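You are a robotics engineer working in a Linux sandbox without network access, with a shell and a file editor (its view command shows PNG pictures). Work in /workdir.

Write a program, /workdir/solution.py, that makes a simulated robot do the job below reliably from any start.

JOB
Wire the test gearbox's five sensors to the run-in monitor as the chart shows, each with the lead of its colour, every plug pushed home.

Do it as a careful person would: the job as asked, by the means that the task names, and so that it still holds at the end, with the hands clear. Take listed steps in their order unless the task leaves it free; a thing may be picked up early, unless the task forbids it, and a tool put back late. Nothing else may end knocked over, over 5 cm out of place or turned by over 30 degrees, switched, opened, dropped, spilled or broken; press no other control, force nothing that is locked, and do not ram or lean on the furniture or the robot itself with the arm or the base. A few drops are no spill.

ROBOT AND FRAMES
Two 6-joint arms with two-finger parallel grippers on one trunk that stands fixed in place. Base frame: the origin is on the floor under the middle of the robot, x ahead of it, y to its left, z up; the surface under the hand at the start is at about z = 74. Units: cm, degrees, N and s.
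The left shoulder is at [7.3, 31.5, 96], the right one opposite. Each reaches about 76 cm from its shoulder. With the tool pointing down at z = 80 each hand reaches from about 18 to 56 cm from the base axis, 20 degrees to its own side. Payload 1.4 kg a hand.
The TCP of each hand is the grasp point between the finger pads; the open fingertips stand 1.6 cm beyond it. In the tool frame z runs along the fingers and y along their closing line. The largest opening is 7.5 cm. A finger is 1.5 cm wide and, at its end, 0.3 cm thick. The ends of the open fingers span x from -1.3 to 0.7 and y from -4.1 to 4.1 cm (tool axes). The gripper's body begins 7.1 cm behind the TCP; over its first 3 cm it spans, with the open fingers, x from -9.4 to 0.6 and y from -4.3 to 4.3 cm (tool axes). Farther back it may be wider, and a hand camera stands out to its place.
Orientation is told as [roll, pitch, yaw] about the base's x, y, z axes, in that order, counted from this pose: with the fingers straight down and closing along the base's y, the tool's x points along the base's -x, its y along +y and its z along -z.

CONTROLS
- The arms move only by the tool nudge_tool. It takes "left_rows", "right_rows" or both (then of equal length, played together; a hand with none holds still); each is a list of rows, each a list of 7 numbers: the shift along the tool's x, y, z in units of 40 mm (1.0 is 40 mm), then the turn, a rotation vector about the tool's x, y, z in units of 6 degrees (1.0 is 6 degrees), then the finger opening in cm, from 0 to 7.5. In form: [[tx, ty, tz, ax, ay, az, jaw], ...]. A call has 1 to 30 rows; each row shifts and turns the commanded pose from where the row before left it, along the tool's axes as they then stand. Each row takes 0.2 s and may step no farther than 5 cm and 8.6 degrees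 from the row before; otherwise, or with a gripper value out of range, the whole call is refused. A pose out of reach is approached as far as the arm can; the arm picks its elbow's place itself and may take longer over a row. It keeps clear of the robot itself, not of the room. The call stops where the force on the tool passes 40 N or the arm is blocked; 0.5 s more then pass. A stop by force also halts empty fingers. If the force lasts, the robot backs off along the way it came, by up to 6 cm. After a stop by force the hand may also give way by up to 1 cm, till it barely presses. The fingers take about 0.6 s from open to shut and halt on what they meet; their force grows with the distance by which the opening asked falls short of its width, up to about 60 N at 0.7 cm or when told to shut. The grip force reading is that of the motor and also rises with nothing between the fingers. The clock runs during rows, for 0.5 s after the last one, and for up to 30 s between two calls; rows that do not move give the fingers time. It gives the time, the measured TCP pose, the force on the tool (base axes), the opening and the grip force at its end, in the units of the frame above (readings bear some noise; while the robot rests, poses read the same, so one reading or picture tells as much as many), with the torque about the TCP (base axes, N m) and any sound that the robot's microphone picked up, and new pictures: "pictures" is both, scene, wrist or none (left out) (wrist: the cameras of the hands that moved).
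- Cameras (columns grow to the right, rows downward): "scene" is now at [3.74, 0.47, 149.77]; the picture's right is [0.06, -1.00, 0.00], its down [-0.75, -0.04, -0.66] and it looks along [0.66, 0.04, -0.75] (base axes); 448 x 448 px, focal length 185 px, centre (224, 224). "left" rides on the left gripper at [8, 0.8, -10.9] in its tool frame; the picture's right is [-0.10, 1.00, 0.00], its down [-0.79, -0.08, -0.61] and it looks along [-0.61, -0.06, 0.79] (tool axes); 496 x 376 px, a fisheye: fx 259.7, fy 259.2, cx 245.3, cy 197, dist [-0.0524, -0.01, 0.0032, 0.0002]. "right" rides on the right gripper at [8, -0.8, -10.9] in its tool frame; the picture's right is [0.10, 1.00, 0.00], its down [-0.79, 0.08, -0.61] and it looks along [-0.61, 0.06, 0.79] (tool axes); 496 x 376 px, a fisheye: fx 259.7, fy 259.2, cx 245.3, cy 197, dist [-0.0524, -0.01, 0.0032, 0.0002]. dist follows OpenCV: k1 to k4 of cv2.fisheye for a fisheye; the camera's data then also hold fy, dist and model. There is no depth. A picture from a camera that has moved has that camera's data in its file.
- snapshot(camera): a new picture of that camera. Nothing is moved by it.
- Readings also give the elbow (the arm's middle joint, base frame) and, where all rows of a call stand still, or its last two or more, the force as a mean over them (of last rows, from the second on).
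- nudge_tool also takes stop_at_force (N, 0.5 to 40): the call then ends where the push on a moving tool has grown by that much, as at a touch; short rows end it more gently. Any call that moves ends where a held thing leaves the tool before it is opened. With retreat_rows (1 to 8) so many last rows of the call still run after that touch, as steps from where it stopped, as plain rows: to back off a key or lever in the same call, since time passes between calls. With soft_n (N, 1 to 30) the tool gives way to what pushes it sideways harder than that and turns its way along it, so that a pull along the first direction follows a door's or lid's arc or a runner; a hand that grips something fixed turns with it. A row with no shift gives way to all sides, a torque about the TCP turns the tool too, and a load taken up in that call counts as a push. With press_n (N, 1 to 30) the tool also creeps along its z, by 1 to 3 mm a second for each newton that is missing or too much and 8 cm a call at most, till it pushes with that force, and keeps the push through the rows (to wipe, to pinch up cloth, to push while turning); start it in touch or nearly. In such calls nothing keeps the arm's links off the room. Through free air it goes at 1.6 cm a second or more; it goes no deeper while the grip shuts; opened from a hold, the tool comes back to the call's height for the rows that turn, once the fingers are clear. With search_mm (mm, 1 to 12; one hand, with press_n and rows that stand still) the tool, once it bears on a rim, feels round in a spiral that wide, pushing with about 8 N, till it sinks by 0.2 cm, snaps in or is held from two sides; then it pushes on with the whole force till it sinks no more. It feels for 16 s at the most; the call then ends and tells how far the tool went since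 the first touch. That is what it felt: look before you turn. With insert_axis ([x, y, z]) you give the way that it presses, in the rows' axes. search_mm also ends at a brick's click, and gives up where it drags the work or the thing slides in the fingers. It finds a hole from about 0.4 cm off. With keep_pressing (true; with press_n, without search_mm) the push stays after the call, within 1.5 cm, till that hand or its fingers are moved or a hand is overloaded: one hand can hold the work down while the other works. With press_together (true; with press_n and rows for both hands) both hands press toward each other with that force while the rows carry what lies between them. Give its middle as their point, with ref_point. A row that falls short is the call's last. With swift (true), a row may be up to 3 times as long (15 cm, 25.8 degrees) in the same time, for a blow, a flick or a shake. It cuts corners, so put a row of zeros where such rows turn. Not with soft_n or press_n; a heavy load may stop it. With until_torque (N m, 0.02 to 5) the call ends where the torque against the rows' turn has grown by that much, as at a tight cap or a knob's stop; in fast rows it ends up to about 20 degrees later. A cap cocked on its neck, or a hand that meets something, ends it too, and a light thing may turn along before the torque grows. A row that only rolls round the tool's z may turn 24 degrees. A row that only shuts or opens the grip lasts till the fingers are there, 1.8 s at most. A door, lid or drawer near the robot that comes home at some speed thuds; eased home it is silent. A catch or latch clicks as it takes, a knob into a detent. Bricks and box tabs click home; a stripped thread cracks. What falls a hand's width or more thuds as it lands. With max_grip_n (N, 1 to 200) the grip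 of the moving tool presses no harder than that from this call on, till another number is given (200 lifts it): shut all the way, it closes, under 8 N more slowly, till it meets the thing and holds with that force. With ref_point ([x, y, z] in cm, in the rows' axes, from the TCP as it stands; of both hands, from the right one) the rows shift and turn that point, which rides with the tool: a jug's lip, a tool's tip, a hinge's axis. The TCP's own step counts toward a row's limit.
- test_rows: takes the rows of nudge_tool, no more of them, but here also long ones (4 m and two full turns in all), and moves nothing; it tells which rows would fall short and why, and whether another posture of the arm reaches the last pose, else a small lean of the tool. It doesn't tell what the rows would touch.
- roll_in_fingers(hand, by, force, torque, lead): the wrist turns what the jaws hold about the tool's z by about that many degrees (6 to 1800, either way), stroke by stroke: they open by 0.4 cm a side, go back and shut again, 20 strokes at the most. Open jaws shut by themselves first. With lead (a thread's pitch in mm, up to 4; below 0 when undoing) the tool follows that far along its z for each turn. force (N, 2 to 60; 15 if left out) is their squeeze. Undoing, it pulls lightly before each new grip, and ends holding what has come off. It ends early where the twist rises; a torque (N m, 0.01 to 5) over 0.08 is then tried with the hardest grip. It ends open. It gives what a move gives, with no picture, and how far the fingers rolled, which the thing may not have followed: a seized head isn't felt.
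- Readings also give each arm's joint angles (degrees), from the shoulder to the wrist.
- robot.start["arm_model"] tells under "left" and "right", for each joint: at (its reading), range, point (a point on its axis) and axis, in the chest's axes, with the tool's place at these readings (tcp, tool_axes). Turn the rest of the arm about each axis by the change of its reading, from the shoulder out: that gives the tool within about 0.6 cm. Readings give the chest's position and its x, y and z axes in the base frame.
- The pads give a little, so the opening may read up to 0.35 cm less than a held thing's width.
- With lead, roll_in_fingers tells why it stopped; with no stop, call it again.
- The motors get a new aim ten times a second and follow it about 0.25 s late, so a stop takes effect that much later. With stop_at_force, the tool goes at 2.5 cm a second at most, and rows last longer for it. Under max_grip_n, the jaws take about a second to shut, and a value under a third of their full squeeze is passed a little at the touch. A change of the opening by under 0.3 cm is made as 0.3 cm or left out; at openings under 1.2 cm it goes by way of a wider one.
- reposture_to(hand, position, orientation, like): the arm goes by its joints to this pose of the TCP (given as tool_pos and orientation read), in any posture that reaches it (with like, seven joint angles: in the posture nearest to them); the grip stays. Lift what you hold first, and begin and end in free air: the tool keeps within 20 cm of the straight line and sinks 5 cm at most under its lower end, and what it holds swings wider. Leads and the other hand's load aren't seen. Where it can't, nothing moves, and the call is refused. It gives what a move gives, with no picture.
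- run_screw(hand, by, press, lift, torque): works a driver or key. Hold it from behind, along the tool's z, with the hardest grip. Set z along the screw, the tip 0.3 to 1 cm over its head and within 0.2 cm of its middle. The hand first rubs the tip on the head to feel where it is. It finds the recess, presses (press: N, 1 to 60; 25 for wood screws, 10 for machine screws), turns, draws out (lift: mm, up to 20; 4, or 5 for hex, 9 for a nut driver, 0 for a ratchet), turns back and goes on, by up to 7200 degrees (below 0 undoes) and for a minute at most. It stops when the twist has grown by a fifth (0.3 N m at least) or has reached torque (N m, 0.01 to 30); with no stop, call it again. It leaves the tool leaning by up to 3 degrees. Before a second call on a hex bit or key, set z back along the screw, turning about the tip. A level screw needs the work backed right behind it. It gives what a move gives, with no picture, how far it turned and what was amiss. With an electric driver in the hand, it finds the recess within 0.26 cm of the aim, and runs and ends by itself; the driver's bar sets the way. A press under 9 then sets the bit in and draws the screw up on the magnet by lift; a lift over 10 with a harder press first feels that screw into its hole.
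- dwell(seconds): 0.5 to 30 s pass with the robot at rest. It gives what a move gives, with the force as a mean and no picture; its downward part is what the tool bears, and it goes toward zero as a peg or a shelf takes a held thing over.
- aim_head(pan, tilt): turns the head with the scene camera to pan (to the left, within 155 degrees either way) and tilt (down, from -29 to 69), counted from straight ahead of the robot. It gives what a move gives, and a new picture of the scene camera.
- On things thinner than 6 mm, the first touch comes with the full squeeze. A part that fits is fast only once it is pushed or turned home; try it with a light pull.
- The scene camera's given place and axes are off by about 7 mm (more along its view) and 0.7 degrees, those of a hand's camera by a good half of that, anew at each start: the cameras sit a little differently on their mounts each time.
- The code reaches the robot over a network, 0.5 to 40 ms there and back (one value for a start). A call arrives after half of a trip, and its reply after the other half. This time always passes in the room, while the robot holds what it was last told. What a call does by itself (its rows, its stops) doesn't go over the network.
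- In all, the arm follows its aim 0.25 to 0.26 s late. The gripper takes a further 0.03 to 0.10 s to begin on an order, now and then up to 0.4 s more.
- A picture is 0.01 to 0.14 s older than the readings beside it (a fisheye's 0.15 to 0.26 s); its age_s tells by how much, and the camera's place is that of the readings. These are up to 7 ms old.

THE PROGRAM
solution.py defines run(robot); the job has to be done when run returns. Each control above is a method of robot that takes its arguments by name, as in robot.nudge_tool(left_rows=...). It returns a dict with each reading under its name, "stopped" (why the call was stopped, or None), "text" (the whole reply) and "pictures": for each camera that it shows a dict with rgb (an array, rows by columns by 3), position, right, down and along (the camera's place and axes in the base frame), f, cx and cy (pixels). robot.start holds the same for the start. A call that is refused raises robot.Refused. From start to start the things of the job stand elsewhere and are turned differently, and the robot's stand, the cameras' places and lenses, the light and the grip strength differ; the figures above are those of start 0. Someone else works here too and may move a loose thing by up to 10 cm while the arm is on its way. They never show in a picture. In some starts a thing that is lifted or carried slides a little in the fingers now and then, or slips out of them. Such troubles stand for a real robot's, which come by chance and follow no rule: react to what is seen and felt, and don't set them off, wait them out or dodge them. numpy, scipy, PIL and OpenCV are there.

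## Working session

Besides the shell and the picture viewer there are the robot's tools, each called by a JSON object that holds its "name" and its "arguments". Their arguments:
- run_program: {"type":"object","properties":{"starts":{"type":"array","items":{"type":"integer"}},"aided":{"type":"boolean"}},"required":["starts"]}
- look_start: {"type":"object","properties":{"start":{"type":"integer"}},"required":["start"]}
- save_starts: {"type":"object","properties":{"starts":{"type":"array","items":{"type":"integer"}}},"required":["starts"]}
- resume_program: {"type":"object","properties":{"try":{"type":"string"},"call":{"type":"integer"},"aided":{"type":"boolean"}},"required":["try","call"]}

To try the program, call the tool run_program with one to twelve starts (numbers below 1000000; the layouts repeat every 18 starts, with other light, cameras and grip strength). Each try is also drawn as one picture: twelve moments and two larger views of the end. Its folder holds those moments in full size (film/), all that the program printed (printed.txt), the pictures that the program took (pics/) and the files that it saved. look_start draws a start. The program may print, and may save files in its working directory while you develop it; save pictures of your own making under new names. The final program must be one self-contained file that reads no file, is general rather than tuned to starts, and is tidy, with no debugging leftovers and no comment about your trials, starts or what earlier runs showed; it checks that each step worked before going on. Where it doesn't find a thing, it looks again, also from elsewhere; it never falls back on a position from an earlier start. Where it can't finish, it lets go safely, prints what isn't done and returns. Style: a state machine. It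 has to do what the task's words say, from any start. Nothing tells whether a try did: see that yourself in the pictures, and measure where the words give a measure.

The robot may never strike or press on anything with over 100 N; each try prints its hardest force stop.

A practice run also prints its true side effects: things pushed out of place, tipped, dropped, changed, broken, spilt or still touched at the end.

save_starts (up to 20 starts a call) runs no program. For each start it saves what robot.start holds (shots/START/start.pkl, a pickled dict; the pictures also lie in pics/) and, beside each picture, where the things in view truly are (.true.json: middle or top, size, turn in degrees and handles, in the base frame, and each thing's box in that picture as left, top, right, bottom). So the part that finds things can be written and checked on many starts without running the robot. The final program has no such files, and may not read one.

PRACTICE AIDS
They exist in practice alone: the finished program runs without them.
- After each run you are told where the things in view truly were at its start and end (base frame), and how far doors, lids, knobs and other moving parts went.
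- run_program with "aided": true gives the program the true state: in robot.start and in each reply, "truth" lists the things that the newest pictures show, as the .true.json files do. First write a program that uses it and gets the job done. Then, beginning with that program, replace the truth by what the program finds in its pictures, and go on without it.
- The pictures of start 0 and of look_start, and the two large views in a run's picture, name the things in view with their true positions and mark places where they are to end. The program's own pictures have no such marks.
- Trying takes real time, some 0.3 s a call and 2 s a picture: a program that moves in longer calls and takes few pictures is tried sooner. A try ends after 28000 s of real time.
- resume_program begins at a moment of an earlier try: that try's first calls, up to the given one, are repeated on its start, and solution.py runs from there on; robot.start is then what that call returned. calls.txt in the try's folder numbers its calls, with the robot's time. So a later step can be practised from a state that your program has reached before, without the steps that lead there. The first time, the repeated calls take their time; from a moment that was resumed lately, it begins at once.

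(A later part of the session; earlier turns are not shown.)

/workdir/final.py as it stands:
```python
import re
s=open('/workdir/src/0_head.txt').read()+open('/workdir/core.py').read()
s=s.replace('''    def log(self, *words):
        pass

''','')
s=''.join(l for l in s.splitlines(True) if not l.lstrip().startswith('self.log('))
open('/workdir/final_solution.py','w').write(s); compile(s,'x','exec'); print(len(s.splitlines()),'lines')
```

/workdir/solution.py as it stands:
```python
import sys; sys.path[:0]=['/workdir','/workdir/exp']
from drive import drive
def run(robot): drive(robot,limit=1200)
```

{"name": "run_program", "arguments": {"starts": [60,63,65,66,68,69,70,74,75,77,79,89], "aided": true}}

```text
start 60: the program ran to its end; ended at 1272 s after 529 calls; force stops 1, the hardest at 40 N; side effects: none; picture: runs/050_start60/film.png
truly, at the start (base frame, cm): yellow lead middle [49.3, -33.5, 74.3]; yellow plug middle [35.8, -21.6, 74.7], turned -124.0 degrees; yellow plug middle [33.1, -25.6, 74.7], turned -124.0 degrees; red lead middle [63.5, 52.0, 74.4]; red plug middle [46.2, 48.9, 74.7], turned -66.0 degrees; red plug middle [46.6, 45.5, 74.7], turned -76.0 degrees; blue lead middle [62.5, -33.7, 74.3]; blue plug middle [47.8, -42.9, 74.7], turned -59.0 degrees; blue plug middle [50.3, -47.0, 74.7], turned -59.0 degrees; green lead middle [55.3, 35.6, 74.3]; green plug middle [40.3, 35.5, 74.7], turned -116.0 degrees; green plug middle [38.2, 31.2, 74.7], turned -116.0 degrees; white lead middle [52.4, 49.5, 74.3]; white plug middle [34.4, 51.4, 74.7], turned -87.0 degrees; white plug middle [34.6, 46.6, 74.7], turned -88.0 degrees
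truly, at the end (base frame, cm): yellow lead middle [36.2, 7.1, 76.6]; yellow plug middle [48.0, -13.4, 79.0], turned -90.0 degrees; yellow plug middle [48.0, 27.8, 79.0], turned -90.0 degrees; red lead middle [34.7, 9.7, 77.9]; red plug middle [48.0, 22.6, 79.0], turned 89.0 degrees; red plug middle [48.0, -8.2, 79.0], turned 85.0 degrees; blue lead middle [33.4, -1.8, 76.5]; blue plug middle [48.0, 17.2, 79.0], turned 90.0 degrees; blue plug middle [48.0, -18.6, 79.0], turned 96.0 degrees; green lead middle [35.9, -0.2, 75.9]; green plug middle [48.0, -3.0, 79.0], turned -90.0 degrees; green plug middle [48.0, 11.6, 79.0], turned 90.0 degrees; white lead middle [34.4, -8.8, 76.7]; white plug middle [48.0, 6.0, 79.0], turned -90.0 degrees; white plug middle [48.0, -23.8, 79.0], turned 90.0 degrees
309 white, push: stopped in row 25 (left hand): the force on the tool passed its limit at 40 N (the readings are f
529 All five leads are wired as the chart shows.
529 END None 10 {'yellow': 1, 'red': 1, 'blue': 1, 'green': 1, 'white': 1, None: 0} 529 calls 2126 s 52 cpu

start 63: the program ran to its end; ended at 1272 s after 545 calls; force stops 1, the hardest at 40 N; side effects: none; picture: runs/050_start63/film.png
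truly, at the start (base frame, cm): yellow lead middle [60.3, -34.1, 74.3]; yellow plug middle [43.2, -31.2, 74.7], turned -56.0 degrees; yellow plug middle [46.0, -33.9, 74.7], turned -61.0 degrees; red lead middle [64.2, 37.6, 74.3]; red plug middle [49.9, 48.5, 74.7], turned -119.0 degrees; red plug middle [47.5, 44.4, 74.7], turned -120.0 degrees; blue lead middle [58.9, -43.7, 74.3]; blue plug middle [40.9, -43.6, 74.7], turned -83.0 degrees; blue plug middle [41.5, -48.4, 74.7], turned -83.0 degrees; green lead middle [58.5, 33.2, 75.0]; green plug middle [42.2, 34.1, 74.7], turned -105.0 degrees; green plug middle [40.9, 29.5, 74.7], turned -105.0 degrees; white lead middle [56.1, 45.5, 74.4]; white plug middle [42.4, 57.2, 74.7], turned -124.0 degrees; white plug middle [39.7, 53.2, 74.7], turned -122.0 degrees
truly, at the end (base frame, cm): yellow lead middle [36.0, 6.6, 76.8]; yellow plug middle [48.0, 27.8, 79.0], turned -126.0 degrees; yellow plug middle [48.0, -13.4, 79.0], turned -90.0 degrees; red lead middle [32.3, 7.8, 76.7]; red plug middle [48.0, -8.2, 79.0], turned -90.0 degrees; red plug middle [48.0, 22.6, 79.0], turned 90.0 degrees; blue lead middle [33.2, -0.9, 77.0]; blue plug middle [48.0, 17.2, 79.0], turned 90.0 degrees; blue plug middle [48.0, -18.6, 79.0], turned -89.0 degrees; green lead middle [35.5, 8.8, 75.8]; green plug middle [48.0, 11.6, 79.0], turned 90.0 degrees; green plug middle [48.0, -3.0, 79.0], turned -90.0 degrees; white lead middle [34.6, -9.1, 76.6]; white plug middle [48.0, 6.0, 79.0], turned -90.0 degrees; white plug middle [48.0, -23.8, 79.0], turned 90.0 degrees
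317 white, push: stopped in row 23 (left hand): the force on the tool passed its limit at 40 N (the readings are f
545 All five leads are wired as the chart shows.
545 END None 10 {'yellow': 2, 'red': 1, 'blue': 1, 'green': 1, 'white': 1, None: 0} 545 calls 2210 s 51 cpu

start 65: the program ran to its end; ended at 1225 s after 507 calls; force stops 0; side effects: none; picture: runs/050_start65/film.png
truly, at the start (base frame, cm): yellow lead middle [56.5, -35.5, 74.3]; yellow plug middle [38.5, -33.7, 74.7], turned -88.0 degrees; yellow plug middle [38.7, -38.5, 74.7], turned -88.0 degrees; red lead middle [50.9, 46.9, 74.3]; red plug middle [33.7, 51.1, 74.7], turned -96.0 degrees; red plug middle [32.6, 46.3, 74.7], turned -95.0 degrees; blue lead middle [56.7, -52.9, 74.3]; blue plug middle [40.6, -44.8, 74.7], turned -109.0 degrees; blue plug middle [39.1, -49.3, 74.7], turned -109.0 degrees; green lead middle [51.2, 36.2, 74.3]; green plug middle [33.6, 36.0, 74.7], turned -90.0 degrees; green plug middle [33.6, 31.2, 74.7], turned -90.0 degrees; white lead middle [65.1, 50.1, 74.3]; white plug middle [48.3, 57.7, 74.7], turned -109.0 degrees; white plug middle [48.2, 54.4, 74.7], turned -109.0 degrees
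truly, at the end (base frame, cm): yellow lead middle [34.6, 7.2, 76.3]; yellow plug middle [48.0, -13.4, 79.0], turned 90.0 degrees; yellow plug middle [48.0, 27.8, 79.0], turned 90.0 degrees; red lead middle [32.5, 7.6, 76.3]; red plug middle [48.0, -8.2, 79.0], turned -90.0 degrees; red plug middle [48.0, 22.6, 79.0], turned 90.0 degrees; blue lead middle [36.5, -0.6, 77.7]; blue plug middle [48.0, -18.6, 79.0], turned 90.0 degrees; blue plug middle [48.0, 17.2, 79.0], turned 90.0 degrees; green lead middle [35.4, 5.9, 76.5]; green plug middle [48.0, 11.6, 79.0], turned 90.0 degrees; green plug middle [48.0, -3.0, 79.0], turned -90.0 degrees; white lead middle [34.7, -8.8, 76.7]; white plug middle [48.0, 6.0, 79.0], turned -90.0 degrees; white plug middle [48.0, -23.8, 79.0], turned 90.0 degrees
507 All five leads are wired as the chart shows.
507 END None 10 {'yellow': 1, 'red': 1, 'blue': 1, 'green': 1, 'white': 1, None: 0} 507 calls 2169 s 48 cpu

start 66: the program ran to its end; ended at 1431 s after 597 calls; force stops 2, the hardest at 40 N; side effects: none; picture: runs/050_start66/film.png
truly, at the start (base frame, cm): yellow lead middle [64.2, -44.1, 74.3]; yellow plug middle [50.4, -32.5, 74.7], turned -123.0 degrees; yellow plug middle [47.8, -36.5, 74.7], turned -123.0 degrees; red lead middle [55.0, 44.0, 74.3]; red plug middle [38.3, 50.6, 74.7], turned -104.0 degrees; red plug middle [37.1, 45.9, 74.7], turned -104.0 degrees; blue lead middle [55.7, -35.1, 74.6]; blue plug middle [39.1, -40.8, 74.7], turned -66.0 degrees; blue plug middle [41.1, -45.2, 74.7], turned -66.0 degrees; green lead middle [49.5, 35.0, 74.4]; green plug middle [39.8, 28.4, 74.7], turned -106.0 degrees; green plug middle [38.4, 23.8, 74.7], turned -106.0 degrees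; white lead middle [53.3, 57.3, 74.3]; white plug middle [35.6, 61.0, 74.7], turned -94.0 degrees; white plug middle [35.3, 56.3, 74.7], turned -94.0 degrees
truly, at the end (base frame, cm): yellow lead middle [34.5, 7.7, 76.8]; yellow plug middle [48.0, -13.4, 79.0], turned 90.0 degrees; yellow plug middle [48.0, 27.8, 79.0], turned 90.0 degrees; red lead middle [32.4, 6.3, 76.8]; red plug middle [48.0, -8.2, 79.0], turned -90.0 degrees; red plug middle [48.0, 22.6, 79.0], turned 90.0 degrees; blue lead middle [33.7, -2.4, 76.8]; blue plug middle [48.0, -18.6, 79.0], turned 90.0 degrees; blue plug middle [48.0, 17.2, 79.0], turned -90.0 degrees; green lead middle [32.3, 1.8, 76.0]; green plug middle [48.0, -3.0, 79.0], turned -90.0 degrees; green plug middle [48.0, 11.6, 79.0], turned 90.0 degrees; white lead middle [35.9, -7.8, 77.9]; white plug middle [48.0, 6.0, 79.0], turned -90.0 degrees; white plug middle [48.0, -23.8, 79.0], turned 90.0 degrees
311 red, push: stopped in row 14 (left hand): the arm was blocked (hand on something outside); the commanded pose 
402 white, push: stopped in row 23 (left hand): the force on the tool passed its limit at 40 N (the readings are f
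493 blue, aim: the pin does not find its hole
559 blue, push: stopped in row 21 (right hand): the force on the tool passed its limit at 40 N (the readings are f
597 All five leads are wired as the chart shows.
597 END None 10 {'yellow': 1, 'red': 1, 'blue': 3, 'green': 1, 'white': 1, None: 0} 597 calls 2491 s 57 cpu

start 68: the program ran to its end; ended at 1210 s after 507 calls; force stops 1, the hardest at 40 N; side effects: none; picture: runs/050_start68/film.png
truly, at the start (base frame, cm): yellow lead middle [54.5, -38.2, 74.3]; yellow plug middle [38.2, -30.6, 74.7], turned -107.0 degrees; yellow plug middle [36.7, -35.2, 74.7], turned -107.0 degrees; red lead middle [64.6, 36.4, 74.3]; red plug middle [50.5, 47.6, 74.7], turned -121.0 degrees; red plug middle [48.0, 43.5, 74.7], turned -121.0 degrees; blue lead middle [62.8, -38.6, 74.3]; blue plug middle [46.9, -43.7, 74.7], turned -69.0 degrees; blue plug middle [48.7, -48.2, 74.7], turned -69.0 degrees; green lead middle [55.5, 35.3, 75.1]; green plug middle [40.5, 31.2, 74.7], turned -95.0 degrees; green plug middle [40.1, 26.4, 74.7], turned -95.0 degrees; white lead middle [51.2, 47.3, 74.3]; white plug middle [35.8, 56.7, 74.7], turned -114.0 degrees; white plug middle [33.9, 52.3, 74.7], turned -114.0 degrees
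truly, at the end (base frame, cm): yellow lead middle [34.8, 7.6, 76.1]; yellow plug middle [48.0, -13.4, 79.0], turned 90.0 degrees; yellow plug middle [48.0, 27.8, 79.0], turned 90.0 degrees; red lead middle [32.3, 7.8, 75.6]; red plug middle [48.0, -8.2, 79.0], turned 90.0 degrees; red plug middle [48.0, 22.6, 79.0], turned 90.0 degrees; blue lead middle [33.7, -2.6, 77.3]; blue plug middle [48.0, 17.2, 79.0], turned 91.0 degrees; blue plug middle [48.0, -18.6, 79.0], turned -61.0 degrees; green lead middle [35.9, 8.0, 76.0]; green plug middle [48.0, 11.6, 79.0], turned 90.0 degrees; green plug middle [48.0, -3.0, 79.0], turned -90.0 degrees; white lead middle [35.0, -8.9, 75.9]; white plug middle [48.0, 6.0, 79.0], turned 90.0 degrees; white plug middle [48.0, -23.8, 79.0], turned 90.0 degrees
276 white, push: stopped in row 23 (left hand): the force on the tool passed its limit at 40 N (the readings are f
507 All five leads are wired as the chart shows.
507 END None 10 {'yellow': 1, 'red': 1, 'blue': 1, 'green': 1, 'white': 0, None: 0} 507 calls 2057 s 45 cpu

start 69: the program ran to its end; ended at 1443 s after 605 calls; force stops 0; side effects: none; picture: runs/050_start69/film.png
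truly, at the start (base frame, cm): yellow lead middle [52.2, -40.6, 74.3]; yellow plug middle [37.3, -30.4, 74.7], turned -117.0 degrees; yellow plug middle [35.2, -34.6, 74.7], turned -117.0 degrees; red lead middle [61.7, 34.3, 74.3]; red plug middle [44.0, 37.6, 74.7], turned -93.0 degrees; red plug middle [43.8, 32.8, 74.7], turned -93.0 degrees; blue lead middle [54.4, -39.0, 74.5]; blue plug middle [36.7, -41.8, 74.7], turned -71.0 degrees; blue plug middle [38.3, -46.4, 74.7], turned -71.0 degrees; green lead middle [52.1, 35.6, 74.8]; green plug middle [36.5, 28.0, 74.7], turned -63.0 degrees; green plug middle [38.7, 23.7, 74.7], turned -63.0 degrees; white lead middle [52.5, 45.6, 74.3]; white plug middle [34.7, 48.4, 74.7], turned -91.0 degrees; white plug middle [34.6, 43.6, 74.7], turned -91.0 degrees
truly, at the end (base frame, cm): yellow lead middle [37.3, 1.4, 76.2]; yellow plug middle [48.0, 22.8, 79.0], turned 90.0 degrees; yellow plug middle [48.0, -18.4, 79.0], turned -150.0 degrees; red lead middle [32.3, 2.0, 76.3]; red plug middle [48.0, 17.6, 79.0], turned -90.0 degrees; red plug middle [48.0, -13.2, 79.0], turned 90.0 degrees; blue lead middle [33.2, -6.4, 76.4]; blue plug middle [48.0, 12.2, 79.0], turned 90.0 degrees; blue plug middle [48.0, -23.6, 79.0], turned -90.0 degrees; green lead middle [34.3, -7.9, 75.8]; green plug middle [48.0, 6.6, 79.0], turned -90.0 degrees; green plug middle [48.0, -8.0, 79.0], turned -5.0 degrees; white lead middle [32.4, -14.7, 75.8]; white plug middle [48.0, -28.8, 79.0], turned 90.0 degrees; white plug middle [48.0, 1.0, 79.0], turned 90.0 degrees
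233 yellow, push: stopped in row 16 (right hand): the arm was blocked; the commanded pose is now the measured one
253 yellow, push: stopped in row 16 (right hand): the arm was blocked; the commanded pose is now the measured one
320 white, take_plug: the plug does not lie as it was seen
605 All five leads are wired as the chart shows.
605 END None 10 {'yellow': 2, 'red': 1, 'blue': 1, 'green': 1, 'white': 3, None: 0} 605 calls 2550 s 62 cpu

start 70: the program ran to its end; ended at 1141 s after 485 calls; force stops 0; side effects: none; picture: runs/050_start70/film.png
truly, at the start (base frame, cm): yellow lead middle [57.2, -27.0, 74.3]; yellow plug middle [39.1, -26.7, 74.7], turned -78.0 degrees; yellow plug middle [40.1, -31.4, 74.7], turned -78.0 degrees; red lead middle [57.2, 60.6, 74.3]; red plug middle [40.9, 52.8, 74.7], turned -57.0 degrees; red plug middle [43.5, 48.8, 74.7], turned -57.0 degrees; blue lead middle [59.7, -35.7, 74.3]; blue plug middle [41.7, -35.5, 74.7], turned -83.0 degrees; blue plug middle [42.3, -40.3, 74.7], turned -83.0 degrees; green lead middle [48.7, 38.8, 74.3]; green plug middle [38.7, 32.8, 74.7], turned -108.0 degrees; green plug middle [37.2, 28.3, 74.7], turned -108.0 degrees; white lead middle [50.8, 58.3, 74.7]; white plug middle [33.6, 60.9, 74.7], turned -98.0 degrees; white plug middle [32.9, 56.1, 74.7], turned -98.0 degrees
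truly, at the end (base frame, cm): yellow lead middle [34.3, 12.2, 76.3]; yellow plug middle [48.0, -8.4, 79.0], turned 90.0 degrees; yellow plug middle [48.0, 32.8, 79.0], turned 90.0 degrees; red lead middle [33.5, 12.4, 78.7]; red plug middle [48.0, -3.2, 79.0], turned -107.0 degrees; red plug middle [48.0, 27.6, 79.0], turned -95.0 degrees; blue lead middle [35.9, 4.5, 76.8]; blue plug middle [48.0, -13.6, 79.0], turned -90.0 degrees; blue plug middle [48.0, 22.2, 79.0], turned -90.0 degrees; green lead middle [34.5, 13.0, 75.9]; green plug middle [48.0, 16.6, 79.0], turned 90.0 degrees; green plug middle [48.0, 2.0, 79.0], turned -90.0 degrees; white lead middle [34.9, -4.0, 77.6]; white plug middle [48.0, 11.0, 79.0], turned 77.0 degrees; white plug middle [48.0, -18.8, 79.0], turned 90.0 degrees
485 All five leads are wired as the chart shows.
485 END None 10 {'yellow': 1, 'red': 1, 'blue': 1, 'green': 1, 'white': 0, None: 0} 485 calls 1935 s 48 cpu

start 74: the program ran to its end; ended at 1377 s after 594 calls; force stops 0; side effects: none; picture: runs/050_start74/film.png
truly, at the start (base frame, cm): yellow lead middle [47.7, -24.0, 80.4]; yellow plug middle [34.7, -20.5, 74.7], turned -89.0 degrees; yellow plug middle [34.8, -25.3, 74.7], turned -89.0 degrees; red lead middle [67.6, 47.7, 74.3]; red plug middle [51.0, 52.1, 74.8], turned -101.0 degrees; red plug middle [50.1, 47.4, 74.7], turned -101.0 degrees; blue lead middle [58.4, -34.7, 74.3]; blue plug middle [41.6, -41.3, 74.7], turned -61.0 degrees; blue plug middle [44.0, -45.5, 74.7], turned -61.0 degrees; green lead middle [53.7, 35.9, 74.3]; green plug middle [43.6, 30.8, 74.7], turned -113.0 degrees; green plug middle [41.7, 26.4, 74.7], turned -113.0 degrees; white lead middle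 [53.2, 54.2, 74.3]; white plug middle [38.3, 57.3, 74.7], turned -125.0 degrees; white plug middle [35.6, 53.4, 74.7], turned -125.0 degrees
truly, at the end (base frame, cm): yellow lead middle [36.3, 7.8, 76.4]; yellow plug middle [48.0, 27.8, 79.0], turned 76.0 degrees; yellow plug middle [48.0, -13.4, 79.0], turned 90.0 degrees; red lead middle [32.3, 7.3, 75.6]; red plug middle [48.0, 22.6, 79.0], turned -90.0 degrees; red plug middle [48.0, -8.2, 79.0], turned -96.0 degrees; blue lead middle [33.3, -0.7, 77.0]; blue plug middle [48.0, -18.6, 79.0], turned 90.0 degrees; blue plug middle [48.0, 17.2, 79.0], turned -90.0 degrees; green lead middle [35.1, 9.6, 75.7]; green plug middle [48.0, 11.6, 79.0], turned -90.0 degrees; green plug middle [48.0, -3.0, 79.0], turned -90.0 degrees; white lead middle [35.5, -9.7, 76.5]; white plug middle [48.0, -23.8, 79.0], turned -90.0 degrees; white plug middle [48.0, 6.0, 79.0], turned 90.0 degrees
131 green, push: the plug slipped out
136 green, check_seat: the plug is not in its socket
594 All five leads are wired as the chart shows.
594 END None 10 {'yellow': 1, 'red': 1, 'blue': 1, 'green': 3, 'white': 0, None: 0} 594 calls 2282 s 51 cpu

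start 75: the program ran to its end; ended at 1269 s after 531 calls; force stops 0; side effects: none; picture: runs/050_start75/film.png
truly, at the start (base frame, cm): yellow lead middle [49.0, -31.2, 80.9]; yellow plug middle [35.9, -34.3, 74.7], turned -66.0 degrees; yellow plug middle [37.8, -38.7, 74.7], turned -66.0 degrees; red lead middle [53.1, 35.0, 74.4]; red plug middle [38.1, 44.3, 74.7], turned -115.0 degrees; red plug middle [35.4, 40.1, 74.7], turned -111.0 degrees; blue lead middle [56.3, -44.3, 74.3]; blue plug middle [38.6, -47.8, 74.7], turned -71.0 degrees; blue plug middle [40.1, -52.4, 74.7], turned -71.0 degrees; green lead middle [64.4, 36.9, 74.4]; green plug middle [46.4, 36.9, 74.8], turned -88.0 degrees; green plug middle [47.0, 32.2, 74.7], turned -86.0 degrees; white lead middle [64.8, 44.0, 74.4]; white plug middle [49.7, 52.5, 74.7], turned -110.0 degrees; white plug middle [46.6, 48.4, 74.7], turned -110.0 degrees
truly, at the end (base frame, cm): yellow lead middle [37.7, 0.7, 76.7]; yellow plug middle [48.0, -18.4, 79.0], turned -89.0 degrees; yellow plug middle [48.0, 22.8, 79.0], turned 90.0 degrees; red lead middle [32.4, 2.4, 76.0]; red plug middle [48.0, 17.6, 79.0], turned -90.0 degrees; red plug middle [48.0, -13.2, 79.0], turned 90.0 degrees; blue lead middle [33.2, -5.2, 76.7]; blue plug middle [48.0, -23.6, 79.0], turned 89.0 degrees; blue plug middle [48.0, 12.2, 79.0], turned -90.0 degrees; green lead middle [30.9, -0.3, 75.5]; green plug middle [48.0, 6.6, 79.0], turned -90.0 degrees; green plug middle [48.0, -8.0, 79.0], turned -90.0 degrees; white lead middle [32.3, -13.8, 75.6]; white plug middle [48.0, 1.0, 79.0], turned -90.0 degrees; white plug middle [48.0, -28.8, 79.0], turned 80.0 degrees
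161 white, take_plug: the plug cannot be gripped as it lies
531 All five leads are wired as the chart shows.
531 END None 10 {'yellow': 1, 'red': 1, 'blue': 1, 'green': 0, 'white': 4, None: 0} 531 calls 2193 s 56 cpu

start 77: the program ran to its end; ended at 1247 s after 535 calls; force stops 1, the hardest at 40 N; side effects: none; picture: runs/050_start77/film.png
truly, at the start (base frame, cm): yellow lead middle [49.9, -25.3, 81.1]; yellow plug middle [36.6, -24.0, 74.7], turned -84.0 degrees; yellow plug middle [37.2, -28.7, 74.7], turned -84.0 degrees; red lead middle [58.9, 47.5, 74.3]; red plug middle [40.9, 48.4, 74.7], turned -86.0 degrees; red plug middle [41.3, 43.6, 74.7], turned -86.0 degrees; blue lead middle [61.3, -41.9, 74.3]; blue plug middle [43.3, -43.3, 74.7], turned -78.0 degrees; blue plug middle [44.4, -48.0, 74.7], turned -78.0 degrees; green lead middle [48.7, 33.3, 74.3]; green plug middle [38.1, 29.1, 74.7], turned -120.0 degrees; green plug middle [35.7, 24.9, 74.7], turned -120.0 degrees; white lead middle [57.9, 56.2, 74.3]; white plug middle [40.0, 58.8, 74.7], turned -91.0 degrees; white plug middle [40.0, 54.0, 74.7], turned -91.0 degrees
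truly, at the end (base frame, cm): yellow lead middle [34.6, 7.3, 76.2]; yellow plug middle [48.0, -13.4, 79.0], turned -23.0 degrees; yellow plug middle [48.0, 27.8, 79.0], turned 90.0 degrees; red lead middle [32.4, 6.6, 76.0]; red plug middle [48.0, 22.6, 79.0], turned -133.0 degrees; red plug middle [48.0, -8.2, 79.0], turned -90.0 degrees; blue lead middle [34.7, -0.8, 76.8]; blue plug middle [48.0, -18.6, 79.0], turned -90.0 degrees; blue plug middle [48.0, 17.2, 79.0], turned -90.0 degrees; green lead middle [34.7, 11.5, 76.1]; green plug middle [48.0, 11.6, 79.0], turned -90.0 degrees; green plug middle [48.0, -3.0, 79.0], turned -90.0 degrees; white lead middle [34.7, -8.8, 76.8]; white plug middle [48.0, 6.0, 79.0], turned 113.0 degrees; white plug middle [48.0, -23.8, 79.0], turned -90.0 degrees
387 white, push: stopped in row 24 (left hand): the force on the tool passed its limit at 40 N (the readings are f
535 All five leads are wired as the chart shows.
535 END None 10 {'yellow': 1, 'red': 1, 'blue': 1, 'green': 1, 'white': 1, None: 0} 535 calls 2177 s 49 cpu

start 79: the program ran to its end; ended at 1209 s after 508 calls; force stops 1, the hardest at 40 N; side effects: none; picture: runs/050_start79/film.png
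truly, at the start (base frame, cm): yellow lead middle [59.7, -31.7, 74.4]; yellow plug middle [41.5, -31.0, 74.7], turned -73.0 degrees; yellow plug middle [42.9, -35.6, 74.7], turned -73.0 degrees; red lead middle [54.2, 52.8, 74.3]; red plug middle [36.3, 50.2, 74.7], turned -74.0 degrees; red plug middle [37.6, 45.6, 74.7], turned -74.0 degrees; blue lead middle [54.6, -36.6, 74.3]; blue plug middle [39.0, -45.7, 74.7], turned -52.0 degrees; blue plug middle [42.0, -49.5, 74.7], turned -52.0 degrees; green lead middle [53.1, 35.9, 74.8]; green plug middle [35.8, 38.3, 74.7], turned -97.0 degrees; green plug middle [35.2, 33.5, 74.7], turned -97.0 degrees; white lead middle [65.5, 41.5, 74.3]; white plug middle [48.4, 47.3, 74.8], turned -101.0 degrees; white plug middle [47.4, 42.6, 74.7], turned -101.0 degrees
truly, at the end (base frame, cm): yellow lead middle [39.0, 5.6, 76.2]; yellow plug middle [48.0, -13.4, 79.0], turned -104.0 degrees; yellow plug middle [48.0, 27.8, 79.0], turned -90.0 degrees; red lead middle [35.2, 9.2, 77.7]; red plug middle [48.0, 22.6, 79.0], turned 90.0 degrees; red plug middle [48.0, -8.2, 79.0], turned 47.0 degrees; blue lead middle [34.4, -1.4, 76.1]; blue plug middle [48.0, 17.2, 79.0], turned 90.0 degrees; blue plug middle [48.0, -18.6, 79.0], turned -90.0 degrees; green lead middle [31.5, 6.2, 74.8]; green plug middle [48.0, -3.0, 79.0], turned 124.0 degrees; green plug middle [48.0, 11.6, 79.0], turned -23.0 degrees; white lead middle [32.8, -7.8, 76.4]; white plug middle [48.0, 6.0, 79.0], turned -130.0 degrees; white plug middle [48.0, -23.8, 79.0], turned 89.0 degrees
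303 white, push: stopped in row 24 (left hand): the force on the tool passed its limit at 40 N (the readings are f
508 All five leads are wired as the chart shows.
508 END None 10 {'yellow': 1, 'red': 1, 'blue': 1, 'green': 1, 'white': 1, None: 0} 508 calls 2076 s 52 cpu

start 89: the program ran to its end; ended at 1228 s after 515 calls; force stops 1, the hardest at 40 N; side effects: none; picture: runs/050_start89/film.png
truly, at the start (base frame, cm): yellow lead middle [58.2, -33.1, 74.3]; yellow plug middle [41.2, -34.0, 74.7], turned -40.0 degrees; yellow plug middle [44.5, -35.1, 74.7], turned -47.0 degrees; red lead middle [51.5, 43.3, 74.4]; red plug middle [34.0, 49.6, 74.7], turned -101.0 degrees; red plug middle [34.1, 44.7, 74.7], turned -103.0 degrees; blue lead middle [56.5, -46.3, 74.3]; blue plug middle [38.5, -47.8, 74.7], turned -78.0 degrees; blue plug middle [39.5, -52.5, 74.7], turned -78.0 degrees; green lead middle [52.4, 43.3, 74.4]; green plug middle [36.2, 34.1, 74.7], turned -62.0 degrees; green plug middle [40.0, 31.4, 74.7], turned -54.0 degrees; white lead middle [62.4, 54.2, 74.4]; white plug middle [44.6, 58.1, 74.7], turned -94.0 degrees; white plug middle [44.6, 53.2, 74.7], turned -99.0 degrees
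truly, at the end (base frame, cm): yellow lead middle [42.2, 6.4, 77.3]; yellow plug middle [48.0, -13.4, 79.0], turned 123.0 degrees; yellow plug middle [48.0, 27.8, 79.0], turned -90.0 degrees; red lead middle [33.2, 8.9, 78.2]; red plug middle [48.0, -8.2, 79.0], turned -102.0 degrees; red plug middle [48.0, 22.6, 79.0], turned -89.0 degrees; blue lead middle [33.1, -0.9, 76.2]; blue plug middle [48.0, 17.2, 79.0], turned 88.0 degrees; blue plug middle [48.0, -18.6, 79.0], turned -90.0 degrees; green lead middle [31.1, 3.2, 76.3]; green plug middle [48.0, 11.6, 79.0], turned -90.0 degrees; green plug middle [48.0, -3.0, 79.0], turned 90.0 degrees; white lead middle [34.4, -8.8, 76.6]; white plug middle [48.0, 6.0, 79.0], turned -90.0 degrees; white plug middle [48.0, -23.8, 79.0], turned 90.0 degrees
217 white, push: stopped in row 23 (left hand): the force on the tool passed its limit at 40 N (the readings are f
515 All five leads are wired as the chart shows.
515 END None 10 {'yellow': 1, 'red': 1, 'blue': 1, 'green': 1, 'white': 1, None: 0} 515 calls 2105 s 50 cpu
```

```bash
cd /workdir; python final.py; cp final_solution.py solution.py; wc -l solution.py; grep -n -i "log\|debug\|start [0-9]\|trial\|open(\|pickle\|truth\|imwrite\|np.save\|np.load\|run [0-9]\|layout" solution.py | head -50; python -c "import solution; print('ok')"
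```

```text
2013 lines
2013 solution.py
303:    def trial(self, hand, residual):
581:    return np.log((np.sort(means[1:], axis=0)[:2].mean(0) + 0.15) / (means[0] + 0.15))
647:        values, covariance = calibration.trial(arm.hand, residual)
690:    values, covariance = arm.calibration.trial(arm.hand, residual)
743:        logs = np.log(cv2.GaussianBlur(view.rgb.astype(np.float32), (0, 0), 0.6) + 6.0)
744:        warm, cool, light = logs[..., 0] - logs[..., 1], logs[..., 1] - logs[..., 2], logs.max(2)
927:        pivot = np.log1p(((root @ values)[4] / 2.5) ** 2)
1224:    """The inked part of a patch as a unit vector, whatever its size, and the logarithm of its proportions."""
1229:    return (shape - shape.mean()) / np.linalg.norm(shape - shape.mean()), np.log(word.shape[1] / word.shape[0])
ok
```

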